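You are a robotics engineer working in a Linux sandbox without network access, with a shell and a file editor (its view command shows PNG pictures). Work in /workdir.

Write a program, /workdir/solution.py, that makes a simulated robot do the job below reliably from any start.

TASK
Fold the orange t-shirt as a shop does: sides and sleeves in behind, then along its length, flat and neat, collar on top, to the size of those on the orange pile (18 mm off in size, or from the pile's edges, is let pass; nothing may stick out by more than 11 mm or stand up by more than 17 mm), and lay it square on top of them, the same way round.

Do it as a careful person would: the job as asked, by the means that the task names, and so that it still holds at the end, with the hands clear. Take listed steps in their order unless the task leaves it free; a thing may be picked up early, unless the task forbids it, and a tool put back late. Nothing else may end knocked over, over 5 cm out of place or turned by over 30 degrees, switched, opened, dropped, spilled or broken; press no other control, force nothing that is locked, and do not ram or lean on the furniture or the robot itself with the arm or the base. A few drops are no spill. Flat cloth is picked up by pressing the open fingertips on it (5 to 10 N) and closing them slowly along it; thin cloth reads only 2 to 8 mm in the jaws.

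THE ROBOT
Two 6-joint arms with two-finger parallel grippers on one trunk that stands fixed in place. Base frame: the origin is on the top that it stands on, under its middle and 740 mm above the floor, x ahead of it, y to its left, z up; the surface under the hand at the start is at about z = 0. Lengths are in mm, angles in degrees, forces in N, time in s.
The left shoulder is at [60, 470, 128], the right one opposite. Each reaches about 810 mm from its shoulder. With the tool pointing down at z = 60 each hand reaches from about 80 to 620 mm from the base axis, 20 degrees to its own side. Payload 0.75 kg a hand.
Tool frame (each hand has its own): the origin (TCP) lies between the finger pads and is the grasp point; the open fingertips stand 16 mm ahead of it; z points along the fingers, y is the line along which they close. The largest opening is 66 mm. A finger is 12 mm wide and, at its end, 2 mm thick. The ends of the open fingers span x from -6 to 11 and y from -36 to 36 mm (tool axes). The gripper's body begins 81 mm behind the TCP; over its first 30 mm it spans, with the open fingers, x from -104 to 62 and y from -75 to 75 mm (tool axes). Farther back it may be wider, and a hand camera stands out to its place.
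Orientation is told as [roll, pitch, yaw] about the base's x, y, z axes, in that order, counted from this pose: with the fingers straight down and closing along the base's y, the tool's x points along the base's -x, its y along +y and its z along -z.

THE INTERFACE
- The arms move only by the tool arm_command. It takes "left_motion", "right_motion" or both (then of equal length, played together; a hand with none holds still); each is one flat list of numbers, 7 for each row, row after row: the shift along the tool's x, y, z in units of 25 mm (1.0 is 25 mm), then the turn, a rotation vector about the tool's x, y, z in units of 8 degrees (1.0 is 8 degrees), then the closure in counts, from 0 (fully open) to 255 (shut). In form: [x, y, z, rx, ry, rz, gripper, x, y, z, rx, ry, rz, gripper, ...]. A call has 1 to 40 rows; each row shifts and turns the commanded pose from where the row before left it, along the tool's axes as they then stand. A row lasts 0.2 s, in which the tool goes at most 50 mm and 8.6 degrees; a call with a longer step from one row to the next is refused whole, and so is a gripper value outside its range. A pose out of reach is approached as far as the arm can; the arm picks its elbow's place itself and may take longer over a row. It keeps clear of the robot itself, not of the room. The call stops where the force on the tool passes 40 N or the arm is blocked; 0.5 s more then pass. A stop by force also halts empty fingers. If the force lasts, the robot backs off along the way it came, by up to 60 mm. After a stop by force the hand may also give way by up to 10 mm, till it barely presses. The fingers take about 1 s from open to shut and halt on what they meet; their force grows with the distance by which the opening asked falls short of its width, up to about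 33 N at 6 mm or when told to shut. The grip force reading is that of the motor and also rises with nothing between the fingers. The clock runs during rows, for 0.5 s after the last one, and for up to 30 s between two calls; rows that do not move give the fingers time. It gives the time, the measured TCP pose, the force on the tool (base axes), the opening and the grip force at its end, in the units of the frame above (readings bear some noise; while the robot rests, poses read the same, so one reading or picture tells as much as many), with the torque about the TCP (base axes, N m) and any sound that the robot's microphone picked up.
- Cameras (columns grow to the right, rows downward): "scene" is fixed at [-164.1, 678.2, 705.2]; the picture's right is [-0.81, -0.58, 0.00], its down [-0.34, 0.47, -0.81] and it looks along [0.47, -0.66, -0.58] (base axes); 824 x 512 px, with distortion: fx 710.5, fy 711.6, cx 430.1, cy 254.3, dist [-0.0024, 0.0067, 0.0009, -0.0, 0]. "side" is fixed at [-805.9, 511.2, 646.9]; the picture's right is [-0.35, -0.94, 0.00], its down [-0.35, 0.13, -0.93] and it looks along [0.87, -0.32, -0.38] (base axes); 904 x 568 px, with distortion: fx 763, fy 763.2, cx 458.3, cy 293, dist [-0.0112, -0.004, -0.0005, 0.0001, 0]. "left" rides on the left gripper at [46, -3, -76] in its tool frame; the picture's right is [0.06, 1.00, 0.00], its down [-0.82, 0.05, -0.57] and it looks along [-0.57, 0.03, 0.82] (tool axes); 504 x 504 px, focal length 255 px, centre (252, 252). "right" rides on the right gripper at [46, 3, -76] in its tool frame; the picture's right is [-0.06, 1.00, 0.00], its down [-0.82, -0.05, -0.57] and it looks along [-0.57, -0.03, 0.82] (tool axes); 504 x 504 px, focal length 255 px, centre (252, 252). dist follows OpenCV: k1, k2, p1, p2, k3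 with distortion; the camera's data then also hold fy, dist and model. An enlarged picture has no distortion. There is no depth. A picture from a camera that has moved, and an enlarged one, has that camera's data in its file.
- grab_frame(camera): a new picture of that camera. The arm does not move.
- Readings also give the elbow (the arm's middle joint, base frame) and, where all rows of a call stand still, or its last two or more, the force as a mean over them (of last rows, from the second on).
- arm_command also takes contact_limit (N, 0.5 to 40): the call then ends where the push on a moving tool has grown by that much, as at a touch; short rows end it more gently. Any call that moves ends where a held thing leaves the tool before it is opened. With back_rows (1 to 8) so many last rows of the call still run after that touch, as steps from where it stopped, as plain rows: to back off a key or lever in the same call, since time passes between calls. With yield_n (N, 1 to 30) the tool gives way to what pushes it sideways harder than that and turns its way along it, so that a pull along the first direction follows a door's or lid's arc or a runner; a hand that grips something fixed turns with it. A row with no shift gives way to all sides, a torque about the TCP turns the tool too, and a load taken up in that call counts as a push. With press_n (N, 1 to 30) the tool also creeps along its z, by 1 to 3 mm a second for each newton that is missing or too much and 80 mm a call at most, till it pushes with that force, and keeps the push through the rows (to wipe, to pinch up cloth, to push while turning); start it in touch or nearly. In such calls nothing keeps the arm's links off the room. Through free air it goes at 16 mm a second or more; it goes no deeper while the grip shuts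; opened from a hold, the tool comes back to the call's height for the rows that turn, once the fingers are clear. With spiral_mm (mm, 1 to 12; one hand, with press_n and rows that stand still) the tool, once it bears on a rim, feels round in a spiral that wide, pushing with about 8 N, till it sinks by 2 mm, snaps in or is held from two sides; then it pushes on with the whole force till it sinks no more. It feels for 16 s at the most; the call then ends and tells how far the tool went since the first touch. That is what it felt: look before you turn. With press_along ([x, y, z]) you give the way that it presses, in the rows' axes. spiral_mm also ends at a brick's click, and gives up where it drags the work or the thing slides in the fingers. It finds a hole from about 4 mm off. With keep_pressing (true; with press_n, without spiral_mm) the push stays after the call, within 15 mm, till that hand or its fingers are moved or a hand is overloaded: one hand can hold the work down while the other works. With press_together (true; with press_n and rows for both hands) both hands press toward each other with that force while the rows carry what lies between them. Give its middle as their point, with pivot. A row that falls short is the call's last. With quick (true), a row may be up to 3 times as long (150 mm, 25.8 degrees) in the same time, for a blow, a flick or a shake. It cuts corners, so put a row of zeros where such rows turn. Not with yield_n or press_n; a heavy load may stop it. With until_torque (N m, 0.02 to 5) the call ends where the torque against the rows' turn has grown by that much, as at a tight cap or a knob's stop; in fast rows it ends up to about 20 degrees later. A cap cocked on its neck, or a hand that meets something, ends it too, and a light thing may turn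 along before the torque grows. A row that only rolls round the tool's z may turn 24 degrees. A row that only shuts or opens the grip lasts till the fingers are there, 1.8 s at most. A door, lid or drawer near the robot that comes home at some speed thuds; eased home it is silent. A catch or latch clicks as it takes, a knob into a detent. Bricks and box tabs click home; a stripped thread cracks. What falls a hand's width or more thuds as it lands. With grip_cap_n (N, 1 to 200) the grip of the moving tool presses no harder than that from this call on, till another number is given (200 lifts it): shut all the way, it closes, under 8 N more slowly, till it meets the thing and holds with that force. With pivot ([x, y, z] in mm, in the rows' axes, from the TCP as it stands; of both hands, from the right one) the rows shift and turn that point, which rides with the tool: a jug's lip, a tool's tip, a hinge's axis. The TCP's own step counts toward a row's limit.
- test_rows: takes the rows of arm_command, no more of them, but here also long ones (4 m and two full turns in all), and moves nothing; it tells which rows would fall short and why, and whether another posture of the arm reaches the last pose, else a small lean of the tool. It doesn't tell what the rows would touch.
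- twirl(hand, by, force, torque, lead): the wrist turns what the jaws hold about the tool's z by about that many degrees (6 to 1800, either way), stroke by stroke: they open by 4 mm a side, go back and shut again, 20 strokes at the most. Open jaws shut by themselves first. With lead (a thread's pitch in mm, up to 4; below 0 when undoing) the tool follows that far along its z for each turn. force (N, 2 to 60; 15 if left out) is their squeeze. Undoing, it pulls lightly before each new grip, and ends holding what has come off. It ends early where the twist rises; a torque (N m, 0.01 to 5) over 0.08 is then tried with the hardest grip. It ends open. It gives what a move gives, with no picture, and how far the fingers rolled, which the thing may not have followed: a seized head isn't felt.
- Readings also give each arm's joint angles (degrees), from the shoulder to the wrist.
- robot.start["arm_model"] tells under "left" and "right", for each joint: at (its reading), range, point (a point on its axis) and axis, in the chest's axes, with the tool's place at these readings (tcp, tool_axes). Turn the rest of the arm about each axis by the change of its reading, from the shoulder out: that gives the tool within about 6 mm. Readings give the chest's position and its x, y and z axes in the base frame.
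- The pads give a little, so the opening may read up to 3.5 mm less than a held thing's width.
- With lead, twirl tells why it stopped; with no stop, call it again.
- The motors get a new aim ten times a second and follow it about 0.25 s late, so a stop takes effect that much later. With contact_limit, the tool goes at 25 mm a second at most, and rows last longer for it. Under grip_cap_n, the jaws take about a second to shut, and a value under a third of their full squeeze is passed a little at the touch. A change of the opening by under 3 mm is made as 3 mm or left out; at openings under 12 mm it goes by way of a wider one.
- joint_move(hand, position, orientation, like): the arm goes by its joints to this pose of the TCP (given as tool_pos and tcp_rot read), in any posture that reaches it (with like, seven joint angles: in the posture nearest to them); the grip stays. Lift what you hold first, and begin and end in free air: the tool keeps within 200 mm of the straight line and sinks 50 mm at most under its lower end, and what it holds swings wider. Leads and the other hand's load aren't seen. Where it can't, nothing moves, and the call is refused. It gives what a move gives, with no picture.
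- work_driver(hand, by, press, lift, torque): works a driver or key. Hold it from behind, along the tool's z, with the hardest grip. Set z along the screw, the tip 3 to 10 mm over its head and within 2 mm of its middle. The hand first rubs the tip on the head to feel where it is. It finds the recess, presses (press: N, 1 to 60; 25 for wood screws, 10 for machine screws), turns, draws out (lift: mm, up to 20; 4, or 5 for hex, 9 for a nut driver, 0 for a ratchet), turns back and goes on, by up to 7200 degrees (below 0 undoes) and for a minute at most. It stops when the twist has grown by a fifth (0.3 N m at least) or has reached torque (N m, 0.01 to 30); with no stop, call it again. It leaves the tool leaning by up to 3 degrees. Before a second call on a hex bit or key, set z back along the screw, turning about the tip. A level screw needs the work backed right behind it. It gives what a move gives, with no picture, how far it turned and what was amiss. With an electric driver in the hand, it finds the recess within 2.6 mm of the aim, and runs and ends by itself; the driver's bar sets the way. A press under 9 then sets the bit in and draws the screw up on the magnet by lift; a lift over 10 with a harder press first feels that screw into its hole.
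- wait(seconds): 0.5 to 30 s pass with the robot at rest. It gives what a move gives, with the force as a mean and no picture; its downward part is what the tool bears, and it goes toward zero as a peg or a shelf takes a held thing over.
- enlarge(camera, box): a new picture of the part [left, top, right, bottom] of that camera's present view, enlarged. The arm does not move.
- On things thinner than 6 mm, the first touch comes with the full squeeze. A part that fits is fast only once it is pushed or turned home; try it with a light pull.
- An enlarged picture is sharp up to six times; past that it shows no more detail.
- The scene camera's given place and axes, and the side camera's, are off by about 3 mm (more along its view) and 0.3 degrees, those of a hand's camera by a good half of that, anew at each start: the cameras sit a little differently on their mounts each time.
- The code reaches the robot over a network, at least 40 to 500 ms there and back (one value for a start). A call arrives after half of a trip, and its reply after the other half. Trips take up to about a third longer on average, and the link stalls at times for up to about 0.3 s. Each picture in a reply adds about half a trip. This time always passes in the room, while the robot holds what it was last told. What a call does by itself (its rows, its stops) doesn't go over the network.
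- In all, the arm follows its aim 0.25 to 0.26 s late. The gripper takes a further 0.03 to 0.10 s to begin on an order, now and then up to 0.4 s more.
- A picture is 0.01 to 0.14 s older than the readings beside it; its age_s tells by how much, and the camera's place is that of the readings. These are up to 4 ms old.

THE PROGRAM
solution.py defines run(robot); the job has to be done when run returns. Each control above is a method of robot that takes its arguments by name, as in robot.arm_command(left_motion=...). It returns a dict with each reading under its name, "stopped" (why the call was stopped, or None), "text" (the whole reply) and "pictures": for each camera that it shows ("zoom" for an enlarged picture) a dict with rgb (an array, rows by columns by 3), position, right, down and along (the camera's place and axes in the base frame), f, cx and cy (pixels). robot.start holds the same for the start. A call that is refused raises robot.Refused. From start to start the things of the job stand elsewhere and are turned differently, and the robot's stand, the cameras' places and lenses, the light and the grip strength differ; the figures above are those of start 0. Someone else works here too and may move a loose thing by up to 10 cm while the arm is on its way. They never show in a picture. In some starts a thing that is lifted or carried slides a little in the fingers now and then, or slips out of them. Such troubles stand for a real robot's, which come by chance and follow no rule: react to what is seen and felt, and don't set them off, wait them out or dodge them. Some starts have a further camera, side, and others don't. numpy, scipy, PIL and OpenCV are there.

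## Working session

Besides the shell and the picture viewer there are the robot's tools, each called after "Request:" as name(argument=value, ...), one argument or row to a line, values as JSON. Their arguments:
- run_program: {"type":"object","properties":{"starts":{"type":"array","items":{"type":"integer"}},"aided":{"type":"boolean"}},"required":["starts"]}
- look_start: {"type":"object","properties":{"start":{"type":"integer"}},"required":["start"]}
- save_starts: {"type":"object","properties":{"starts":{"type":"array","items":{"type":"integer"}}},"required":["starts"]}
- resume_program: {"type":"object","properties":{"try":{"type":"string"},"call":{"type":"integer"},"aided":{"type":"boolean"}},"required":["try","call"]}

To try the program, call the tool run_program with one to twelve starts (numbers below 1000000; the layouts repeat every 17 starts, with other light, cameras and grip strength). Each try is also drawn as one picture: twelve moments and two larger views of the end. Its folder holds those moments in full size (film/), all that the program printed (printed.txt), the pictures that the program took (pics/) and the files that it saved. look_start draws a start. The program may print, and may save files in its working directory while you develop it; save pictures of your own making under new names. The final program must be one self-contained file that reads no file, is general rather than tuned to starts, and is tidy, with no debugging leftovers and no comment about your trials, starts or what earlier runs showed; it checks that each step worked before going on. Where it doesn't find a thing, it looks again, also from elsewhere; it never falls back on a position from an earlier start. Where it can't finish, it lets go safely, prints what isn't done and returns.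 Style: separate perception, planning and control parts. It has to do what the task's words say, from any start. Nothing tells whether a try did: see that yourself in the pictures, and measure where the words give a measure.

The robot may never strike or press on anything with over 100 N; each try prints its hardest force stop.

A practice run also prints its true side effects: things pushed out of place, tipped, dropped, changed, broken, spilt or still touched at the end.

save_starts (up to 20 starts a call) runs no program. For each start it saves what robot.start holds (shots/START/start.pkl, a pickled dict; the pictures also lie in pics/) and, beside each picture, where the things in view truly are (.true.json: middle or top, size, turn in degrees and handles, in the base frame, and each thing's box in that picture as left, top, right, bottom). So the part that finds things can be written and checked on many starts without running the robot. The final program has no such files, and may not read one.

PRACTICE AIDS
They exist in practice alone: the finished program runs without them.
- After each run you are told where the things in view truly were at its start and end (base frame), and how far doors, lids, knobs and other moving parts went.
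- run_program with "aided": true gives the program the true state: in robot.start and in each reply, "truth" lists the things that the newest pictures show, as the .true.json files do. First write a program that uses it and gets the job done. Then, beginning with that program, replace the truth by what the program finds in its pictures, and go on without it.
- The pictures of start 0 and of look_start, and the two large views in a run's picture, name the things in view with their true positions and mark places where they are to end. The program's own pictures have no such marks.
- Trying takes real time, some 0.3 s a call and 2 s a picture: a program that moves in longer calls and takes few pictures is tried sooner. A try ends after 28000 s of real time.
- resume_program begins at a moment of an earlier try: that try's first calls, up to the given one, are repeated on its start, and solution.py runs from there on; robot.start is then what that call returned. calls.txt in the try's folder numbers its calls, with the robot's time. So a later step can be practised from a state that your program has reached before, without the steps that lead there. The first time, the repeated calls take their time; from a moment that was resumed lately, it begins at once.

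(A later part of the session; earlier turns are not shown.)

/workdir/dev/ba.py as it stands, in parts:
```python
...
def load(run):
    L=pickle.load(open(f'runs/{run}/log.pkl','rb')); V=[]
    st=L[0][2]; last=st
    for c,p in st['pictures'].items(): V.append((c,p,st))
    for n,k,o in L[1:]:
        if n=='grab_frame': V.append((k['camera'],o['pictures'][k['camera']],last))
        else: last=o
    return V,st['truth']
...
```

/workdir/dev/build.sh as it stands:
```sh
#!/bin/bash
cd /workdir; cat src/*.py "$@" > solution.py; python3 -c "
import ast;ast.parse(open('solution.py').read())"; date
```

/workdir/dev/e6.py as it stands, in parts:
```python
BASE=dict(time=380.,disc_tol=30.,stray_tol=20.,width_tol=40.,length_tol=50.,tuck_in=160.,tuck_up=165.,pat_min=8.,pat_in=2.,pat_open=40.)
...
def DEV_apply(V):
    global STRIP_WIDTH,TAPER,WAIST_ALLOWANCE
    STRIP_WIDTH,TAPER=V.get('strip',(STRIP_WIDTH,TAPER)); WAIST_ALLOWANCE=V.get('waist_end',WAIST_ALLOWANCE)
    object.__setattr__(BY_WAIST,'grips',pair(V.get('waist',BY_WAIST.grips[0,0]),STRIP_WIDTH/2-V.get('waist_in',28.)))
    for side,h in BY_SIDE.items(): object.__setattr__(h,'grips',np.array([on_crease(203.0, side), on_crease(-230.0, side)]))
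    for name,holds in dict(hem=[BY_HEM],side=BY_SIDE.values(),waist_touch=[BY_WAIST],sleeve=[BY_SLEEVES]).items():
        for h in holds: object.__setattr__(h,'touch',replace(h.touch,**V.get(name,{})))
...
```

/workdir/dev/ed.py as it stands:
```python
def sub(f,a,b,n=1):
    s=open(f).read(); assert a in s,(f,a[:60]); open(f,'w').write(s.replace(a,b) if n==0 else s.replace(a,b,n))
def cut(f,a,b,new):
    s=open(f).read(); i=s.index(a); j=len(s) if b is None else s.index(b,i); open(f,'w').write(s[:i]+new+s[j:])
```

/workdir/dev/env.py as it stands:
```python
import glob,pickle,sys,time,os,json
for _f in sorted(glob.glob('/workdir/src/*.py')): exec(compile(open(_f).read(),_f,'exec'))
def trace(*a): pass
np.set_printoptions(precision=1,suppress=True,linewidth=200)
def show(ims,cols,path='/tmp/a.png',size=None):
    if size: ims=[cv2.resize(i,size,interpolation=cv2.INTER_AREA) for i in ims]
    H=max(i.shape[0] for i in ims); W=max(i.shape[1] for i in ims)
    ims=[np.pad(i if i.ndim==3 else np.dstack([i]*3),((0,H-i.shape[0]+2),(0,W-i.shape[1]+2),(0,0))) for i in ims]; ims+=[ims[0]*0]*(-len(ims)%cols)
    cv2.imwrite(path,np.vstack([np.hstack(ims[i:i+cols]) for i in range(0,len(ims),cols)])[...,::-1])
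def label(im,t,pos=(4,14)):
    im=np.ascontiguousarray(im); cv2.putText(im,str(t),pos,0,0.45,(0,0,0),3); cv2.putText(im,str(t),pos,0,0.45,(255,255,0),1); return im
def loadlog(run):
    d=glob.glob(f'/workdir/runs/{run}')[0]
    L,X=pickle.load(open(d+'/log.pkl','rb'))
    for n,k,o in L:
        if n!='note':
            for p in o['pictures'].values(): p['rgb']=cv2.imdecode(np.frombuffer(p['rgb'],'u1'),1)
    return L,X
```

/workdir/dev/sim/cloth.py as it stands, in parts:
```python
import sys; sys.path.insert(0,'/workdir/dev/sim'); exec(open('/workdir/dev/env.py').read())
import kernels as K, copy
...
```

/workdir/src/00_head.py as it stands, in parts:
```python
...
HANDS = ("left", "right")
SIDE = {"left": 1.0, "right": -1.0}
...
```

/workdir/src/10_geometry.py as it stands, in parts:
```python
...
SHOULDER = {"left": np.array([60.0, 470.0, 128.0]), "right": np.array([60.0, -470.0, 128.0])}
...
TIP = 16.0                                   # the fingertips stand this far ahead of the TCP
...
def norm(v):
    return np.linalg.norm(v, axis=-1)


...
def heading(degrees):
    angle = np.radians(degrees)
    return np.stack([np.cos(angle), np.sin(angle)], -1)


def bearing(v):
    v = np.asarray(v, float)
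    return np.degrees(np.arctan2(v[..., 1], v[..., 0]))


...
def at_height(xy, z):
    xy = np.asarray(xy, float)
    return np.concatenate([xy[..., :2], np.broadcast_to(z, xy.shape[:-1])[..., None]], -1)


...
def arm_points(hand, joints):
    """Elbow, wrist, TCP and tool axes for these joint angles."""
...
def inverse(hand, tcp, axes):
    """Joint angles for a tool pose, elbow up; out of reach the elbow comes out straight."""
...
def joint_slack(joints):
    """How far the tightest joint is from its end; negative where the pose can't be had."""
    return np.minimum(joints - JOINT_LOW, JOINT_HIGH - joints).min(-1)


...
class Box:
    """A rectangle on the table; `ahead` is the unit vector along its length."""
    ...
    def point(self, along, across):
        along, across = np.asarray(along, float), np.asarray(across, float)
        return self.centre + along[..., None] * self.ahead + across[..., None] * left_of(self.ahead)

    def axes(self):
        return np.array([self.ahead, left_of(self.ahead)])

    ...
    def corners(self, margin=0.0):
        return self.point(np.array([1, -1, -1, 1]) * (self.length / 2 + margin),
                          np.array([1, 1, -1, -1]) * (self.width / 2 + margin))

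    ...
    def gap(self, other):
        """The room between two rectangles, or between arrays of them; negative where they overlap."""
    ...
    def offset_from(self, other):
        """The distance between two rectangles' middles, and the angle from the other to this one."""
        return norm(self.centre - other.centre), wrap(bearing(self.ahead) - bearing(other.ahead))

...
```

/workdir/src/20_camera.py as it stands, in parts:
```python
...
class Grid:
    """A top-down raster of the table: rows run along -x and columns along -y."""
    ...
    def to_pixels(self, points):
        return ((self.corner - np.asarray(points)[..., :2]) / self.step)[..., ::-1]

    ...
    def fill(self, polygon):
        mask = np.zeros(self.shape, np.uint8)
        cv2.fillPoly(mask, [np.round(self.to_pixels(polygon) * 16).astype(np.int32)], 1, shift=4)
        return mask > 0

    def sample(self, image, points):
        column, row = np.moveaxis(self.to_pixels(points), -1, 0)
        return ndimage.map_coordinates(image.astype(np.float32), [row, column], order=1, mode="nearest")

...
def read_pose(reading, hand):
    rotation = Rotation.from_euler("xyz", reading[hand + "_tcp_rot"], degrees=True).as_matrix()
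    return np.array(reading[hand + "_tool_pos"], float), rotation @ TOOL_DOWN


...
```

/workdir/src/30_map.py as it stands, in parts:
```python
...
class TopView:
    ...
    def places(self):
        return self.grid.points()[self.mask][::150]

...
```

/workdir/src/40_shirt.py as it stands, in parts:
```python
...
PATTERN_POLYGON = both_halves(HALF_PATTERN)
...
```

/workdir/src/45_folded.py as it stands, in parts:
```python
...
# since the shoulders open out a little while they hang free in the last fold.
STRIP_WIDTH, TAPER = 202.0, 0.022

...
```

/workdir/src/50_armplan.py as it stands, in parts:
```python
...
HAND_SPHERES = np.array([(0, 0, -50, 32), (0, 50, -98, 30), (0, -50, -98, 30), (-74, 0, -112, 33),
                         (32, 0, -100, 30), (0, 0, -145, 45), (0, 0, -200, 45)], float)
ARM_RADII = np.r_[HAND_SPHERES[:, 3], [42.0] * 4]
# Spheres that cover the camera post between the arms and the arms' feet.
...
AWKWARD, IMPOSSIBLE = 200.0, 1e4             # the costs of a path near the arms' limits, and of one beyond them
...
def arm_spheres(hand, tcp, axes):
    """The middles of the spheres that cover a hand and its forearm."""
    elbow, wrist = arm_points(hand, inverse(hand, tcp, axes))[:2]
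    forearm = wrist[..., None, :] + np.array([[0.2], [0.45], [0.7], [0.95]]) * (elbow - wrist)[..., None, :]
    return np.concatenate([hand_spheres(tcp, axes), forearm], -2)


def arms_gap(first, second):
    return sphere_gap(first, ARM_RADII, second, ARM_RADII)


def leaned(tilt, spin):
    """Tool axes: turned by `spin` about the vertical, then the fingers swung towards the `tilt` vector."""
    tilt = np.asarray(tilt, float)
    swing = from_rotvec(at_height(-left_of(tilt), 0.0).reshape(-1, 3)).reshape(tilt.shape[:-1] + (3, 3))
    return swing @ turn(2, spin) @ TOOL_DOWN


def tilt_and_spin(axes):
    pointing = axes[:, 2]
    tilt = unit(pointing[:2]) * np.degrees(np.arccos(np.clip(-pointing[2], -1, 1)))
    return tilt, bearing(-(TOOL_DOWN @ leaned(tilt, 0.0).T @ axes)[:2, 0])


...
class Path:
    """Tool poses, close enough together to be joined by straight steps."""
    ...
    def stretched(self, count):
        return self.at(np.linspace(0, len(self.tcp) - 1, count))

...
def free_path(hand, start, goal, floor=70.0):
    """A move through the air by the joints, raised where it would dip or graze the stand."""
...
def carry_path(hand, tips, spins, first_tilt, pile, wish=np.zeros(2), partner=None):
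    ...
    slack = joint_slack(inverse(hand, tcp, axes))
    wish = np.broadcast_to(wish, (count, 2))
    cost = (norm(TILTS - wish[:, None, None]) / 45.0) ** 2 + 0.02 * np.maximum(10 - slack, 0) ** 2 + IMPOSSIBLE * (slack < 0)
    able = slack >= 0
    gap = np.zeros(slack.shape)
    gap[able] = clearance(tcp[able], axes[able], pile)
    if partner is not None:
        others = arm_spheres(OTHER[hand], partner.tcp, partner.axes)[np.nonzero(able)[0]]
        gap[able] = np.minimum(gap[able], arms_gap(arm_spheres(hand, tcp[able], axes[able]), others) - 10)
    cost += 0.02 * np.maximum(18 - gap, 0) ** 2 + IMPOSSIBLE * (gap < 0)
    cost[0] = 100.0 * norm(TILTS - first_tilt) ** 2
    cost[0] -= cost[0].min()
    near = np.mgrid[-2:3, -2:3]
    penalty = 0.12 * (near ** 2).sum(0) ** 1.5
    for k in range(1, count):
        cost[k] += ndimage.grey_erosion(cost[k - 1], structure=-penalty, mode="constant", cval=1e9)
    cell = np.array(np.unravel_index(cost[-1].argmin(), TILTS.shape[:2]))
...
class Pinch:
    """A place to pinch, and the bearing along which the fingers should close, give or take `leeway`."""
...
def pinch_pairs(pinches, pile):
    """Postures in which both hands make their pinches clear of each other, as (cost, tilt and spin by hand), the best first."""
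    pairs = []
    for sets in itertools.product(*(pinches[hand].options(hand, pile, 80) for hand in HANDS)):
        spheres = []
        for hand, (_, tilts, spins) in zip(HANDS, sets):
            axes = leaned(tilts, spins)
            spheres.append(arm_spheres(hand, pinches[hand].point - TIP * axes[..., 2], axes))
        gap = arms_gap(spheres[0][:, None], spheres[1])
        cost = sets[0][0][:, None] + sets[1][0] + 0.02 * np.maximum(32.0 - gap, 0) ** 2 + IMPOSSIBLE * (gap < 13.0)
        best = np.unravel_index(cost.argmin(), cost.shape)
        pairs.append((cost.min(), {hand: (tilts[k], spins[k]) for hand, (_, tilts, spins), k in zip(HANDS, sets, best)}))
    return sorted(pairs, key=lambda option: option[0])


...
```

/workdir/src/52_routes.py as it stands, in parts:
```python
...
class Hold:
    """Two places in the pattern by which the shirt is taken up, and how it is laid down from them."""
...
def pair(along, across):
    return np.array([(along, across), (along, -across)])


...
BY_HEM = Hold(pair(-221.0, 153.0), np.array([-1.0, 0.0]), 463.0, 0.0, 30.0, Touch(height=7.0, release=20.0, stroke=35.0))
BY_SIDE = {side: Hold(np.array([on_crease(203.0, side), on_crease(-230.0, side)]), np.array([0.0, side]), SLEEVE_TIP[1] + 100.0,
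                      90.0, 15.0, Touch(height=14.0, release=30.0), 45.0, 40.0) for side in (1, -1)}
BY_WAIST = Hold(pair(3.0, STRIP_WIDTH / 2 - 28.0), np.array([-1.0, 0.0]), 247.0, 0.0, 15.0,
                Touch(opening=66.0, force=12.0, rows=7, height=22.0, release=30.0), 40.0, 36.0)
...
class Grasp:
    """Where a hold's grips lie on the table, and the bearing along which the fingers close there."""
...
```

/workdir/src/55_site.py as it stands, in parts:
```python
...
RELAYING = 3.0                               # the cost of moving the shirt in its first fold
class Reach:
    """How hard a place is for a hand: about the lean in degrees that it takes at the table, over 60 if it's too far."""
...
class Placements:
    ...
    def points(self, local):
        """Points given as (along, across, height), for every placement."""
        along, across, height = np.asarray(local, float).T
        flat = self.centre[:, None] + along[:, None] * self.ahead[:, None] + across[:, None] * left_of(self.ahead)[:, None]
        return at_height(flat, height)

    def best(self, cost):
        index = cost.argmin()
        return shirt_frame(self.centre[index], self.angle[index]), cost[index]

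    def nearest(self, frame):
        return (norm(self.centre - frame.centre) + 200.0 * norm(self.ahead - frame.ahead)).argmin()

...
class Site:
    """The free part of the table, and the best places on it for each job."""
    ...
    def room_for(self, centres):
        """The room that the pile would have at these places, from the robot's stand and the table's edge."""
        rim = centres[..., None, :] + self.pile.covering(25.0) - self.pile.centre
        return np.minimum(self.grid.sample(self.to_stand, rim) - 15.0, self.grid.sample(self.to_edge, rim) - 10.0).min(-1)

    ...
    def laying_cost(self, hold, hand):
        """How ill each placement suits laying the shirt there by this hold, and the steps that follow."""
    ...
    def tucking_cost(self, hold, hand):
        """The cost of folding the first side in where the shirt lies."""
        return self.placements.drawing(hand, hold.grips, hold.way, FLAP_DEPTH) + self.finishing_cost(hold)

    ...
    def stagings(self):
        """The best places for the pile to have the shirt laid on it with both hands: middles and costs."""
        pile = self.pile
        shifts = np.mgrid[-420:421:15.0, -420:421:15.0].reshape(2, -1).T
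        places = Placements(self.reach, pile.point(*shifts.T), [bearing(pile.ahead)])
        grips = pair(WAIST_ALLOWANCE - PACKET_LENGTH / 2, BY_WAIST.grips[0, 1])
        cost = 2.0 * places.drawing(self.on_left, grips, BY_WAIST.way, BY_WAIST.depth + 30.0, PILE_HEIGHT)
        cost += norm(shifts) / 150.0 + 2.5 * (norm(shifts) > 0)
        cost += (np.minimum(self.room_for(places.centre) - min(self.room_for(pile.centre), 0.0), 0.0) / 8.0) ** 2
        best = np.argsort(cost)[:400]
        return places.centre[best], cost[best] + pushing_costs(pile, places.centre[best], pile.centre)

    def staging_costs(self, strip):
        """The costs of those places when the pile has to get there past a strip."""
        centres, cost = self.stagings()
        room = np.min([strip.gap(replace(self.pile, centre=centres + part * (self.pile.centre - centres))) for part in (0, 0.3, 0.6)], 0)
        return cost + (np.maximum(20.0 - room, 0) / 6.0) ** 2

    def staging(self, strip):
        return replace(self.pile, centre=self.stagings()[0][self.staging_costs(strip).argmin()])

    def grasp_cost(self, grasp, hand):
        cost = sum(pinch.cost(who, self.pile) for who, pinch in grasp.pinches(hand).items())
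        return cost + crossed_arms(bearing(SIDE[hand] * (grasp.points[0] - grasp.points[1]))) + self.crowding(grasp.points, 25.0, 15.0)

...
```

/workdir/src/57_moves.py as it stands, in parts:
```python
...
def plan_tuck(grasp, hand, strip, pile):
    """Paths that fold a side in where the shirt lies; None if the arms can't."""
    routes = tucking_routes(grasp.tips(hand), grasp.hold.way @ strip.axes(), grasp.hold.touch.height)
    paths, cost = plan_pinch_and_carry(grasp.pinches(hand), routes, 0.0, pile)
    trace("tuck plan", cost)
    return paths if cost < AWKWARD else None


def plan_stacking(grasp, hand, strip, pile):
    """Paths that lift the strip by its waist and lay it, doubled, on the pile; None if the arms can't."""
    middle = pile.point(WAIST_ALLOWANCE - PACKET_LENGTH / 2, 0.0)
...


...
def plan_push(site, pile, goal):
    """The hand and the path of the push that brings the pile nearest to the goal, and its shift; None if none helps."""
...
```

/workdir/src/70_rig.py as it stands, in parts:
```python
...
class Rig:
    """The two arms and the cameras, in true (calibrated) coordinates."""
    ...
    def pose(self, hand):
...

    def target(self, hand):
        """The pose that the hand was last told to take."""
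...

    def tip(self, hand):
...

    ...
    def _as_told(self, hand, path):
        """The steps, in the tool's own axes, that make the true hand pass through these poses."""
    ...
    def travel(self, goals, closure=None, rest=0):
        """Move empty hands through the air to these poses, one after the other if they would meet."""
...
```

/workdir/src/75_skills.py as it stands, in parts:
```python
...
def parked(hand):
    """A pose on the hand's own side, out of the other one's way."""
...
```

```bash
cd /workdir; cat > dev/e8.py <<'E'
def experiment(rec):
    global trace
    trace=rec.note; rig=Rig(rec); rng=np.random.default_rng(3); out=[]; shown=0
    rig.travel({h:parked(h) for h in HANDS})
    for ub in (90.,50.,130.,10.,170.):
        u=heading(ub)
        for flip,lean in itertools.product((0.,180.),(0.,20.,40.)):
            A=leaned(u*lean,ub+flip); tip=at_height(np.array([330.,0.])-u*50,150.); pose=(tip-TIP*A[:,2],A)
            if joint_slack(inverse('right',*pose))<3: continue
            try: rig.travel({'right':pose},rest=1)
            except Trouble: continue
            tipr=rig.tip('right')
            for flip2,lean2 in itertools.product((0.,180.),(-10.,5.,20.,35.,50.)):
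                B=leaned(-u*lean2,ub+flip2+rng.choice([0,0,-15,15])); sep=np.arange(280.,-21.,-10.); tips=tipr+at_height(sep[:,None]*u,0.)
                P=Path(tips-TIP*B[:,2],np.broadcast_to(B,(len(sep),3,3))); ok=joint_slack(inverse('left',P.tcp,P.axes))>2
                if ok.sum()<12: continue
                a=ok.argmax(); b=a+np.cumprod(ok[a:]).sum(); P=Path(P.tcp[a:b],P.axes[a:b])
                if b-a<8: continue
                F=free_path('left',rig.target('left'),(P.tcp[0],P.axes[0]),floor=130.).stretched(9); F=Path(F.tcp[1:-1],F.axes[1:-1])+P
                rows=np.column_stack([rig._as_told('left',F),np.zeros(len(F.tcp))])
                try: r=rec._r.test_rows(left_motion=np.round(rows/[25,25,25,8,8,8,1],5).ravel().tolist())
                except Exception as e: r=dict(text='refused '+str(e))
                out.append(dict(ub=ub,flip=flip,lean=lean,flip2=flip2,lean2=lean2,right=rig.pose('right'),tcp=F.tcp,axes=F.axes,sep=np.r_[[999]*7,sep[a:b]],text=r['text']))
                if shown<2: print(r['text'][:400]); shown+=1
    _pickle.dump(out,open('probe.pkl','wb')); print(len(out))
E
dev/build.sh dev/rec.py dev/e8.py
```

```text
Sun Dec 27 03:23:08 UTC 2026
```

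Request:
run_program(
  starts=[5],
  aided=true,
)

```text
start 5: the program ran to its end; ended at 57 s after 170 calls; force stops 0; side effects: none; picture: runs/020_start5/film.png
truly, at the start (base frame, mm): orange t-shirt middle [213.0, -14.0, 30.0], its own corners (two of the hem, then the upper outer ends) [[285.0, -49.0, 2.0], [229.0, 12.0, 4.0], [241.0, 68.0, 1.0], [250.0, -112.0, 1.0]], the middle of its top edge [120.0, 30.0, 9.0], 18% lying open; folded orange t-shirt middle [273.0, 269.0, 31.0], turned 102.0 degrees; folded orange t-shirt middle [260.0, 267.0, 10.0], turned 99.0 degrees
truly, at the end (base frame, mm): orange t-shirt middle [213.0, -14.0, 30.0], its own corners (two of the hem, then the upper outer ends) [[285.0, -49.0, 2.0], [229.0, 12.0, 4.0], [241.0, 68.0, 1.0], [250.0, -112.0, 1.0]], the middle of its top edge [120.0, 30.0, 9.0], 18% lying open; folded orange t-shirt middle [273.0, 269.0, 31.0], turned 102.0 degrees; folded orange t-shirt middle [260.0, 267.0, 10.0], turned 99.0 degrees
left hand would fall short: row 20, 21, 22, 23, 24, 25, 26, 27, 28 (row 20: the arm would meet the other arm; short by 8.0 mm and 0.0 degrees; no clear posture reaches the last pose from here; it does with the tool turned by [-15.0, -26.0, -4.0] degrees about the base axes)
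left hand would fall short: row 26, 27, 28, 29, 30, 31, 32, 33 (row 26: the arm would meet the other arm; short by 8.0 mm and 0.0 degrees; no clear posture reaches the last pose from here; it does with the tool turned by [0.0, -30.0, 3.0] degrees about the base axes)
151
real 119
```

```bash
cd /workdir; cat > /tmp/pr.py <<'E'
exec(open('/workdir/dev/env.py').read())
O=pickle.load(open('runs/020_start5/probe.pkl','rb')); D=[]; import collections; T=collections.defaultdict(list)
for o in O:
    m=re.search(r'\(row (\d+): the arm would meet the other arm; short by ([\d.]+) mm',o['text'])
    if not m or int(m[1])<9: T['other'].append(o['text'][:100]); continue
    k=int(m[1])-1; sh=float(m[2]); u=at_height(heading(o['ub']),0.); tcp=o['tcp'][k]+u*sh; A=o['axes'][k]
    g=arms_gap(arm_spheres('left',tcp,A),arm_spheres('right',*o['right'])); D.append((o,tcp,A,o['sep'][k]+sh,g))
    T[o['flip'],o['flip2'],o['lean'],o['lean2']].append(f"{o['sep'][k]+sh:.0f}({g:.0f})")
for k in sorted(k for k in T if k!='other'): print(k,*T[k])
print(len(T['other']),collections.Counter(re.sub(r'[\d.]+(, )?','',t)[:70] for t in T['other']))
pickle.dump(D,open('/tmp/D.pkl','wb'))
E
python3 /tmp/pr.py
```

```text
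(0.0, 0.0, 0.0, -10.0) 168(-16) 149(-31) 167(-17)
(0.0, 0.0, 0.0, 5.0) 108(-48) 97(-53)
(0.0, 0.0, 0.0, 20.0) 65(-55) 64(-55)
(0.0, 0.0, 0.0, 35.0) 52(-41) 50(-41) 51(-42)
(0.0, 0.0, 0.0, 50.0) 18(-32) 10(-32) 24(-30)
(0.0, 0.0, 20.0, -10.0) 131(-2) 125(-8)
(0.0, 0.0, 20.0, 5.0) 89(-16) 80(-21)
(0.0, 0.0, 20.0, 20.0) 47(-23) 37(-32)
(0.0, 0.0, 20.0, 35.0) 4(-28) -6(-31)
(0.0, 0.0, 40.0, -10.0) 70(-11)
(0.0, 0.0, 40.0, 5.0) 34(-18) 29(-20)
(0.0, 0.0, 40.0, 20.0) -8(-25) -13(-28)
(0.0, 180.0, 0.0, -10.0) 168(-42) 149(-37) 166(-43)
(0.0, 180.0, 0.0, 5.0) 139(-45) 135(-47) 125(-42)
(0.0, 180.0, 0.0, 20.0) 101(-40) 100(-40) 98(-47)
(0.0, 180.0, 0.0, 35.0) 62(-46) 58(-39) 50(-38)
(0.0, 180.0, 0.0, 50.0) 23(-54) 20(-54) 23(-44)
(0.0, 180.0, 20.0, -10.0) 131(-33) 125(-30) 130(-33)
(0.0, 180.0, 20.0, 5.0) 87(-43) 81(-51) 87(-54)
(0.0, 180.0, 20.0, 20.0) 47(-46) 42(-46) 47(-44)
(0.0, 180.0, 20.0, 35.0) 4(-54) 0(-44) 3(-47)
(0.0, 180.0, 40.0, -10.0) 72(-29)
(0.0, 180.0, 40.0, 5.0) 33(-42) 35(-53) 34(-53)
(0.0, 180.0, 40.0, 20.0) -8(-44) -11(-42) -9(-43)
(180.0, 0.0, 0.0, -10.0) 112(-29) 118(-23)
(180.0, 0.0, 0.0, 5.0) 69(-41)
(180.0, 0.0, 0.0, 20.0) 26(-49)
(180.0, 0.0, 0.0, 35.0) -16(-52)
(180.0, 180.0, 0.0, -10.0) 112(-41) 98(-33) 114(-42)
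(180.0, 180.0, 0.0, 5.0) 129(-18) 125(-21)
(180.0, 180.0, 0.0, 20.0) 102(-5) 98(-8)
(180.0, 180.0, 0.0, 35.0) 57(-9) 56(-11)
(180.0, 180.0, 0.0, 50.0) 24(-15) 12(-21)
(180.0, 180.0, 20.0, 5.0) 62(-47) 61(-47)
(180.0, 180.0, 20.0, 20.0) 47(-25) 40(-24)
(180.0, 180.0, 20.0, 35.0) 4(-27) -3(-26)
(180.0, 180.0, 40.0, 5.0) 30(-35) 32(-26)
(180.0, 180.0, 40.0, 20.0) -11(-26) -9(-19) -16(-26)
64 Counter({'every row is in reach': 62, 'left hand would fall short: row  (row : the': 2})
```

```bash
cd /workdir; cat > /tmp/pr2.py <<'E'
exec(open('/workdir/dev/env.py').read())
L,X=loadlog('019_start2'); C=[e for e in L if e[0] not in('note','start')]
for n in (128,129,130,141,142,143,144,145):
    o=C[n-1][2]
    if 'left_tool_pos' not in o: continue
    P={h:read_pose(o,h) for h in HANDS}; S={h:arm_spheres(h,*P[h]) for h in HANDS}; G=norm(S['left'][:,None]-S['right'])-ARM_RADII[:,None]-ARM_RADII
    print(n,[ (P[h][0],)+tuple(np.round(x) for x in tilt_and_spin(P[h][1])) for h in HANDS],G.min().round(),np.unravel_index(G.argmin(),G.shape),o['text'][-150:].split('\n')[-1][:100] if 'meet' in o['text'] else '')
D=pickle.load(open('/tmp/D.pkl','rb'))
# distances at the limit: hand axis segments
def seg(h,tcp,A):
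    e,w,_,_=arm_points(h,inverse(h,tcp,A)); return np.vstack([np.linspace(tcp,w,21),np.linspace(w,e,21)[1:]])
for o,tcp,A,sep,g in D[::3]:
    a,b=seg('left',tcp,A),seg('right',*o['right']); d=norm(a[:,None]-b); d2=d[8:,8:]
    print(o['ub'],o['flip'],o['flip2'],o['lean'],o['lean2'],round(sep),round(g),round(d2.min()),np.array(np.unravel_index(d2.argmin(),d2.shape))+8)
E
python3 /tmp/pr2.py; grep -A8 '^141 ' runs/019_start2/trace.txt | cut -c1-300
```

```text
128 [(array([251.4, 364.2, 454.2]), array([ 11., -43.]), np.float64(65.0)), (array([ 543.6, -108.1,   67.6]), array([10., -1.]), np.float64(-3.0))] 535.0 (np.int64(0), np.int64(6)) 
129 [(array([416.4, -74. ,  96.5]), array([31., -8.]), np.float64(-15.0)), (array([ 544.8, -107.6,   67.8]), array([11., -1.]), np.float64(-3.0))] 11.0 (np.int64(3), np.int64(7)) chest axes: [[1.0, 0.0, 0.0], [0.0, 1.0, 0.0], [0.0, 0.0, 1.0]]
130 [(array([418.4, -74.6,  95.4]), array([32., -9.]), np.float64(-15.0)), (array([ 545.2, -106.8,   67.5]), array([11., -1.]), np.float64(-3.0))] 11.0 (np.int64(3), np.int64(7)) 
141 [(array([498.9, 145.4, 286.3]), array([ -9., -54.]), np.float64(65.0)), (array([ 549. , -118.7,   80.1]), array([12., -1.]), np.float64(-4.0))] 226.0 (np.int64(0), np.int64(6)) 
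142 [(array([407.6, -84.2,  85.5]), array([27., -8.]), np.float64(-16.0)), (array([ 549.7, -118. ,   80.6]), array([12., -1.]), np.float64(-4.0))] 21.0 (np.int64(3), np.int64(7)) stops so far: 1
143 [(array([403.8, -94.4,  46.6]), array([30., -9.]), np.float64(-21.0)), (array([ 551.3, -116.2,   49.6]), array([12., -1.]), np.float64(-4.0))] 27.0 (np.int64(3), np.int64(7)) 
144 [(array([404.2, -96.1,  23.7]), array([ 32., -10.]), np.float64(-22.0)), (array([ 551.9, -115.6,   20.6]), array([13.,  0.]), np.float64(-3.0))] 27.0 (np.int64(3), np.int64(7)) 
145 [(array([404.5, -96.7,  23.7]), array([ 32., -10.]), np.float64(-22.0)), (array([ 552. , -115.6,   20.6]), array([13.,  0.]), np.float64(-3.0))] 27.0 (np.int64(3), np.int64(7)) 
90.0 0.0 0.0 0.0 -10.0 168 -16 129 [20 20]
90.0 0.0 0.0 0.0 35.0 52 -41 108 [8 8]
90.0 0.0 180.0 0.0 5.0 139 -45 147 [8 8]
90.0 0.0 180.0 0.0 50.0 23 -54 102 [8 8]
90.0 0.0 0.0 20.0 20.0 47 -23 111 [8 8]
90.0 0.0 180.0 20.0 5.0 87 -43 127 [8 8]
90.0 0.0 0.0 40.0 5.0 34 -18 105 [8 8]
90.0 0.0 180.0 40.0 20.0 -8 -44 87 [8 8]
90.0 180.0 0.0 0.0 20.0 26 -49 59 [8 8]
90.0 180.0 180.0 0.0 5.0 129 -18 137 [8 8]
90.0 180.0 180.0 0.0 50.0 24 -15 103 [8 8]
90.0 180.0 180.0 20.0 35.0 4 -27 91 [8 8]
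50.0 0.0 0.0 0.0 -10.0 149 -31 111 [20 20]
50.0 0.0 0.0 0.0 35.0 50 -41 106 [8 8]
50.0 0.0 180.0 0.0 5.0 135 -47 143 [8 8]
50.0 0.0 180.0 0.0 50.0 20 -54 99 [8 8]
50.0 0.0 0.0 20.0 20.0 37 -32 101 [8 8]
50.0 0.0 180.0 20.0 5.0 81 -51 121 [8 8]
50.0 0.0 0.0 40.0 -10.0 70 -11 116 [8 8]
50.0 0.0 180.0 40.0 -10.0 72 -29 118 [8 8]
50.0 180.0 180.0 40.0 5.0 32 -26 104 [8 8]
130.0 0.0 0.0 0.0 35.0 51 -42 106 [8 8]
130.0 0.0 180.0 0.0 5.0 125 -42 132 [8 8]
130.0 0.0 180.0 0.0 50.0 23 -44 102 [8 8]
130.0 0.0 180.0 20.0 20.0 47 -44 112 [8 8]
130.0 0.0 180.0 40.0 20.0 -9 -43 87 [8 8]
130.0 180.0 180.0 0.0 20.0 98 -8 130 [8 8]
130.0 180.0 180.0 20.0 5.0 61 -47 101 [8 8]
130.0 180.0 180.0 40.0 20.0 -16 -26 80 [8 8]
141 arm_command rows=10 t=292.1 real=4 {'quick': True} r:[549.0, -118.7, 80.1] F[-14.1, -11.4, -3.2] g66.1 ['stops so far: 1']
142 arm_command rows=8 t=294.6 real=3 {'quick': True} l:[407.6, -84.2, 85.5] F[2.2, -4.9, 1.7] g66.1 ['left hand out of reach, approached as far as the arm can: row 8 (row 8: the arm would meet the other arm; short by 15.0 mm and 5.0 degrees)', 'stops so far: 1']
143 arm_command rows=3 t=295.9 real=2 {} l:[403.8, -94.4, 46.6] F[-1.9, 5.0, 1.6] g66.1 r:[551.3, -116.2, 49.6] F[2.3, 1.2, 3.3] g66.1 ['stops so far: 1']
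144 arm_command rows=5 t=297.5 real=15 {} l:[404.2, -96.1, 23.7] F[3.4, -9.7, 11.8] g66.1 r:[551.9, -115.6, 20.6] F[5.0, 5.3, 18.0] g66.1 ['stops so far: 1']
145 arm_command rows=2 t=298.6 real=14 {} l:[404.5, -96.7, 23.7] F[-1.7, 4.1, 12.6] g66.1 ['stops so far: 1']
146 arm_command rows=2 t=299.7 real=14 {} l:[405.2, -97.8, 23.6] F[-0.6, -0.8, 14.6] g66.1 ['stops so far: 1']
147 arm_command rows=8 t=303.3 real=72 {} l:[408.7, -97.4, 23.4] F[3.3, -5.8, 14.2] g8.1 r:[554.3, -117.6, 20.4] F[-0.4, 0.1, 15.8] g6.5 ['stops so far: 1']
# pinched left [-8.3, 1.5, -4.7] 8.1 [27.9, -11.1] 11.4 right [-4.8, 0.9, -5.3] 6.5 [11.2, -1.3] 16.0
148 arm_command rows=29 t=309.8 real=133 {} l:[82.3, -5.2, 70.5] F[-0.4, 7.1, 1.6] g7.0 r:[185.0, -123.4, 79.5] F[4.1, 8.5, -1.4] g5.4 ['stops so far: 1']
```

```bash
cd /workdir; cat /tmp/stg.py | cut -c1-260; python3 - <<'E'
exec(open('dev/ed.py').read())
sub('src/50_armplan.py',"ARM_RADII = np.r_[HAND_SPHERES[:, 3], [42.0] * 4]","ARM_RADII = np.r_[HAND_SPHERES[:, 3], [60.0] * 4]")
sub('src/50_armplan.py',"0.02 * np.maximum(32.0 - gap, 0) ** 2 + IMPOSSIBLE * (gap < 13.0)","0.02 * np.maximum(26.0 - gap, 0) ** 2 + IMPOSSIBLE * (gap < 7.0)")
sub('src/50_armplan.py',"others) - 10)","others) - 2)")
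E
cat > /tmp/ws.py <<'E'
exec(open('/workdir/dev/env.py').read())
far=Box(np.array([2000.,0]),heading(0.),244.,215.); g=float(sys.argv[1]); t=time.time()
for line in (90,70,50,35,20,5):
    rows=[]
    for x in (480,420,360,300,240,180):
        r=''
        for y in range(240,-241,-60):
            P={h:Pinch(at_height(np.array([x,y])+SIDE[h]*g*heading(line),0.),line+90.,15.) for h in HANDS}
            c=min([p[0] for p in pinch_pairs(P,far)],default=np.inf); r+=f'{c:3.0f}' if c<99 else '  .'
        rows.append(r)
    print(line); print('\n'.join(rows))
print(time.time()-t)
E
python3 /tmp/ws.py 54 > /tmp/w1 & python3 /tmp/ws.py 73 > /tmp/w2; wait; paste /tmp/w1 /tmp/w2
```

```text
exec(open('/workdir/dev/env.py').read()); exec(open('/workdir/dev/e6.py').read()); V=BASE
import multiprocessing as mp
W=pickle.load(open('/workdir/dev/worlds.pkl','rb'))
reach=Reach()
def back(site,pile,home):
    seq=[]
    for count in range(6):
        if pile.offset_from(home)[0]<min(14+5*count,30): break
        plan=plan_push(site,pile,home)
        if plan is None: break
        seq.append(plan[0][0]+str(plan[2].round().astype(int).tolist())); pile=replace(pile,centre=pile.centre+plan[2])
    return round(pile.offset_from(home)[0]),seq
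def go(n):
    table,pc,pa,heap=W[n]; pile=Box(np.array(pc,float),heading(pa) if np.ndim(pa)==0 else np.array(pa),244.,215.); site=Site(table,pile,reach)
    t=time.time(); c,cost=site.stagings(); t=time.time()-t; hc=pushing_costs(pile,c,pile.centre); o=np.argsort(cost); out=[f'== {n} {pile.centre} {bearing(pile.ahead):.0f} t={t:.1f}']
    done=[]
    for k in o:
        if all(norm(c[k]-d)>45 for d in done):
            done.append(c[k]); out.append(f'   {c[k].round()} cost {cost[k]:.1f} home {hc[k]:.1f} {back(site,replace(pile,centre=c[k]),pile)}')
        if len(done)>3: break
    return '\n'.join(out)
with mp.get_context('fork').Pool(2) as p: print('\n'.join(p.map(go,[int(a) for a in sys.argv[1:]] or range(17))))
90	90
  .  6  3  2  2  2  3  6  .	  .  4  2  2  2  2  2  4  .
  7  4  2  2  2  2  2  4  7	  5  2  2  2  2  2  2  2  5
  4  2  2  2  2  2  2  2  4	  3  2  1  2  2  2  1  2  3
  3  2  2  2  2  2  2  2  3	  2  2  1  2  2  2  1  2  2
  4  3  3  3  3  3  3  3  4	  3  2  2  2  2  2  2  2  3
  7  5  4  4  4  4  4  5  7	  6  4  3  3  3  3  3  4  6
70	70
  .  4  2  2  2  4  7  .  .	  6  3  2  1  1  3  6  .  .
  5  2  2  2  2  2  3  6  .	  4  2  1  1  1  1  2  5  .
  3  2  2  2  2  2  2  4  8	  2  1  1  1  1  1  2  3  6
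  3  2  2  2  2  2  2  3  5	  3  2  1  1  1  1  2  2  4
  6  5  4  3  2  2  2  3  4	  7  4  3  2  2  2  2  2  2
  .  .  .  .  6  5  4  4  5	  .  .  .  9  5  4  3  3  4
50	50
  .  3  2  2  6  .  .  .  .	  6  2  1  2  .  .  .  .  .
  5  2  2  2  2  4  .  .  .	  4  2  1  1  1  4  .  .  .
  4  2  2  2  2  2  4  .  .	  4  2  1  1  1  1  3  .  .
  .  3  3  2  2  2  2  5  .	  .  3  2  1  1  1  2  4  .
  .  .  .  5  4  3  2  3  7	  .  .  4  4  3  2  1  2  6
  .  .  .  8  7  6  5  4  5	  .  .  .  7  6  5  4  3  4
35	35
  .  4  2  4  .  .  .  .  .	  9  3  1  3  9  .  .  .  .
  7  3  1  2  5  .  .  .  .	  5  2  1  1  3  .  .  .  .
  6  3  2  2  2  4  .  .  .	  .  3  1  1  1  4  .  .  .
  .  .  3  3  2  2  4  .  .	  .  .  2  2  1  1  4  .  .
  .  .  .  5  4  3  3  8  .	  .  .  .  4  3  3  2  7  .
  .  .  .  7  7  6  5  6  .	  .  .  .  7  6  5  4  5  .
20	20
  .  6  2  4  8  .  .  .  .	  .  5  2  3  6  .  .  .  .
  .  5  2  2  4  .  .  .  .	  .  4  1  1  3 11  .  .  .
  .  .  2  2  2  6  .  .  .	  .  .  2  1  2  4  .  .  .
  .  .  4  3  2  4  .  .  .	  .  .  4  2  2  3  .  .  .
  .  .  .  4  4  3  .  .  .	  .  .  .  4  3  3  .  .  .
  .  .  .  7  6  5  5  .  .	  .  .  .  6  5  5  5  .  .
5	5
  .  .  5  3  6  .  .  .  .	  .  .  4  3  6  .  .  .  .
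  .  .  3  2  4  .  .  .  .	  .  .  3  2  3  7  .  .  .
  .  .  4  2  3  7  .  .  .	  .  .  4  1  2  4  .  .  .
  .  .  .  3  2 10  .  .  .	  .  .  .  2  2  4  .  .  .
  .  .  .  4  4  5  .  .  .	  .  .  .  3  3  5  .  .  .
  .  .  .  7  6  6  .  .  .	  .  .  7  6  5  5  .  .  .
12.991023778915405	13.645915269851685
```

```bash
cd /workdir; python3 - <<'E'
exec(open('dev/ed.py').read())
f='src/52_routes.py'
sub(f,"BY_WAIST = Hold(pair(3.0, STRIP_WIDTH / 2 - 28.0)","BY_WAIST = Hold(pair(3.0, STRIP_WIDTH / 2 - 46.0)")
sub('src/45_folded.py',"STRIP_WIDTH, TAPER = 202.0, 0.022","STRIP_WIDTH, TAPER = 201.0, 0.01")
sub('dev/e6.py',"V.get('waist_in',28.)","V.get('waist_in',46.)")
f='src/55_site.py'
sub(f,"""        cost += (np.minimum(self.room_for(places.centre) - min(self.room_for(pile.centre), 0.0), 0.0) / 8.0) ** 2
""","""        room = np.min([self.room_for(pile.centre + part * (places.centre - pile.centre)) for part in (0.4, 0.7, 1.0)], 0)
        cost += (np.minimum(room - min(self.room_for(pile.centre), 0.0), 0.0) / 4.0) ** 2
""")
sub(f,"self.grid.sample(self.to_stand, rim) - 15.0","self.grid.sample(self.to_stand, rim) - 22.0")
E
cat > dev/ideal.py <<'E'
exec(open('/workdir/dev/env.py').read()); exec(open('/workdir/dev/e6.py').read()); V=BASE
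import multiprocessing as mp
W=pickle.load(open('/workdir/dev/worlds.pkl','rb')); reach=Reach(); LOG=[]
def trace(*a): LOG.append(a)
def back(site,pile,home):
    seq=[]
    for count in range(6):
        if pile.offset_from(home)[0]<min(14+5*count,30): break
        plan=plan_push(site,pile,home)
        if plan is None: break
        seq.append(plan[0][0]); pile=replace(pile,centre=pile.centre+plan[2])
    return f"back {pile.offset_from(home)[0]:.0f} {''.join(seq)}"
G=lambda hold,fr:Grasp(hold,at_height(fr.point(*hold.grips.T),0.),bearing(fr.ahead)+hold.closing,True)
F=lambda fr:f"({fr.centre[0]:.0f},{fr.centre[1]:.0f},{bearing(fr.ahead):.0f})"
def last(): 
    a=LOG[-1]; return f"{min(a[2] if a[0]=='lay plan' else a[1],999):.0f}"
def go(n):
    table,pc,pa,heap=W[n]; pile=Box(np.array(pc,float),heading(pa) if np.ndim(pa)==0 else np.array(pa),244.,215.); site=Site(table,pile,reach); out=[]; ims=[]
    for h in HANDS:
        flat,c0=site.placements.best(site.laying_cost(BY_HEM,h)); s=f"{n}{h[0]} hem{F(flat)} {c0:.0f}"; O=[]
        for g,hand in itertools.product([G(BY_SIDE[k],flat) for k in(1,-1)],HANDS):
            c=site.grasp_cost(g,hand); goal,l=site.placements.best(site.laying_cost(g.hold,hand))
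            O+=[(c+l+RELAYING,g,hand,goal),(c+site.tucking_cost(g.hold,hand)[site.placements.nearest(flat)],g,hand,flat)]
        strip=None
        for c,g,hand,goal in sorted(O,key=lambda o:o[0])[:3]:
            p=(plan_tuck if goal is flat else plan_lay_in_frame)(g,hand,goal,pile) if c<80 else None
            if p: strip=replace(goal,width=STRIP_WIDTH); s+=f" first{'T' if goal is flat else ''}{F(goal)} {c:.0f}/{last()}"; break
        if strip:
            g=G(BY_SIDE[-int(g.hold.way[1])],strip); hs=sorted(HANDS,key=lambda hand:site.grasp_cost(g,hand)); p=plan_tuck(g,hs[0],strip,pile) or plan_tuck(g,hs[1],strip,pile); s+=f" second {last()}"
            wide=replace(strip,length=strip.length+20,width=strip.width+30); st=site.staging(wide); k=site.staging_costs(wide).argmin()
            s+=f" stage{F(st)} {site.staging_costs(wide).min():.0f} gap {strip.gap(st):.0f} room {site.room_for(st.centre):.0f} shift {norm(st.centre-pile.centre):.0f}"
            p=plan_stacking(G(BY_WAIST,strip),site.on_left,strip,st); s+=f" stack {last()} "+back(site,st,pile)
            g=Grid((-200.,-650.),(800.,650.),1300/250); im=np.zeros(g.shape+(3,),'u1'); im[g.fill(table)]=120; im[norm(g.points())<48]=20
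            for hh in HANDS: im[norm(g.points()-SHOULDER[hh][:2])<110]=20
            im[g.fill(pile.corners())]=(200,100,40); im[g.fill(st.corners())]=(240,180,120); im[g.fill(strip.corners())]=(60,200,60)
            cv2.polylines(im,[g.to_pixels(flat.point(*PATTERN_POLYGON.T)).astype(np.int32)],True,(0,255,255),1); cv2.circle(im,tuple(g.to_pixels(strip.point(200.,0.)).astype(int).tolist()),4,(255,0,255),-1); cv2.circle(im,tuple(g.to_pixels(st.point(90.,0.)).astype(int).tolist()),4,(255,0,255),-1)
            ims.append(label(im,f'{n}{h[0]}'))
        out.append(s)
    return '\n'.join(out),ims
with mp.get_context('fork').Pool(2) as p: R=p.map(go,[int(a) for a in sys.argv[1:]] or range(17),1)
print('\n'.join(r[0] for r in R)); show(sum([r[1] for r in R],[]),6)
E
time python3 dev/ideal.py
```

```text
0l hem(306,0,-22) 19 first(386,96,-60) 15/27 second 3 stage(172,-159,-23) 4 gap 53 room 28 shift 81 stack 27 back 0 r
0r hem(322,112,-158) 12 first(386,96,-60) 11/34 second 3 stage(172,-159,-23) 4 gap 53 room 28 shift 81 stack 27 back 0 r
1l hem(290,-64,-15) 24 first(322,-160,-128) 19/40 second 5 stage(514,190,149) 6 gap 39 room 87 shift 47 stack 50 back 0 r
1r hem(290,16,158) 21 first(226,-32,105) 16/24 second 3 stage(501,110,149) 4 gap 40 room 40 shift 128 stack 42 back 0 r
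2l hem(322,128,0) 23 first(498,-64,82) 21/17 second 2 stage(198,-83,26) 5 gap 33 room -13 shift 138 stack 48 back 0 l
2r hem(322,160,-165) 15 first(418,64,-60) 13/33 second 3 stage(224,-137,26) 4 gap 39 room 46 shift 109 stack 27 back 0 r
3l hem(290,32,0) 25 first(210,16,112) 22/41 second 4 stage(484,131,153) 5 gap 36 room 13 shift 228 stack 54 back 0 rl
3r hem(306,80,158) 22 first(210,16,112) 16/27 second 4 stage(484,131,153) 5 gap 36 room 13 shift 228 stack 54 back 0 rl
4l hem(306,-32,-8) 24 first(226,-48,120) 21/36 second 7 stage(433,97,122) 6 gap 40 room 80 shift 255 stack 44 back 17 r
4r hem(306,32,172) 18 first(226,-48,120) 17/34 second 7 stage(433,97,122) 6 gap 40 room 80 shift 255 stack 44 back 17 r
5l hem(338,-112,23) 18 first(290,-144,142) 16/45 second 16 stage(297,228,-168) 4 gap 36 room 56 shift 47 stack 22 back 0 l
5r hem(290,-128,158) 21 first(386,-96,105) 20/30 second 0 stage(273,269,-168) 6 gap 26 room 9 shift 0 stack 999 back 0 
6l hem(322,16,15) 19 first(242,-32,120) 17/37 second 5 stage(489,139,156) 5 gap 40 room 61 shift 256 stack 39 back 0 rl
6r hem(338,80,158) 15 first(242,-32,120) 14/32 second 5 stage(489,139,156) 5 gap 40 room 61 shift 256 stack 39 back 0 rl
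7l hem(354,-112,23) 16 first(274,-128,128) 15/35 second 9 stage(452,110,153) 5 gap 36 room 12 shift 329 stack 19 back 0 rl
7r hem(322,-80,150) 14 firstT(322,-80,150) 13/13 second 19 stage(398,170,153) 6 gap 41 room 66 shift 255 stack 19 back 0 ll
8l hem(306,-80,-8) 16 first(434,-64,-128) 14/25 second 5 stage(267,216,-167) 4 gap 42 room 56 shift 67 stack 19 back 0 l
8r hem(338,-80,150) 22 first(290,-144,142) 18/48 second 16 stage(293,238,-167) 5 gap 41 room 47 shift 75 stack 23 back 0 l
9l hem(354,-96,23) 18 first(290,96,53) 16/40 second 6 stage(389,-245,23) 7 gap 38 room 136 shift 202 stack 41 back 0 r
9r hem(306,64,-142) 14 first(418,48,-38) 13/31 second 10 stage(282,-225,23) 5 gap 40 room 49 shift 215 stack 27 back 0 r
10l hem(354,-112,23) 16 first(290,-112,135) 15/41 second 10 stage(390,208,171) 5 gap 38 room 91 shift 235 stack 21 back 0 l
10r hem(338,-64,158) 13 firstT(338,-64,158) 13/19 second 16 stage(375,211,171) 5 gap 34 room 106 shift 228 stack 17 back 0 l
11l hem(258,-80,-15) 29 first(434,-80,-135) 19/36 second 9 stage(314,216,162) 4 gap 36 room 73 shift 21 stack 26 back 0 l
11r hem(242,0,180) 56 first(434,-80,-135) 26/47 second 9 stage(314,216,162) 4 gap 36 room 73 shift 21 stack 26 back 0 l
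12l hem(322,0,7) 20 first(226,-48,112) 18/28 second 5 stage(475,122,143) 6 gap 40 room 82 shift 342 stack 43 back 0 rl
12r hem(322,48,165) 16 first(226,-48,112) 15/26 second 5 stage(475,122,143) 6 gap 40 room 82 shift 342 stack 43 back 0 rl
13l hem(354,112,-22) 24 first(434,-16,-83) 23/51 second 1 stage(179,-212,-4) 3 gap 37 room 26 shift 0 stack 44 back 0 
13r hem(322,176,-165) 14 first(386,144,-60) 12/32 second 5 stage(179,-212,-4) 3 gap 96 room 26 shift 0 stack 26 back 0 
14l hem(306,32,-8) 26 first(210,16,112) 23/38 second 4 stage(451,83,114) 7 gap 37 room -0 shift 345 stack 60 back 0 rl
14r hem(290,96,172) 20 first(210,16,112) 19/31 second 4 stage(451,83,114) 7 gap 37 room -0 shift 345 stack 60 back 0 rl
15l hem(354,-64,23) 19 first(306,128,38) 17/60 second 14 stage(296,-220,21) 5 gap 49 room 60 shift 190 stack 39 back 0 r
15r hem(306,64,-142) 14 first(418,80,-45) 12/31 second 8 stage(290,-206,21) 5 gap 37 room 64 shift 204 stack 25 back 0 r
16l hem(322,16,15) 18 first(242,-48,120) 16/35 second 6 stage(466,132,142) 5 gap 38 room 99 shift 229 stack 40 back 0 rl
16r hem(338,64,158) 14 first(242,-48,120) 14/30 second 6 stage(466,132,142) 5 gap 38 room 99 shift 229 stack 40 back 0 rl
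real	1m12.036s
user	2m3.292s
sys	0m12.697s
```

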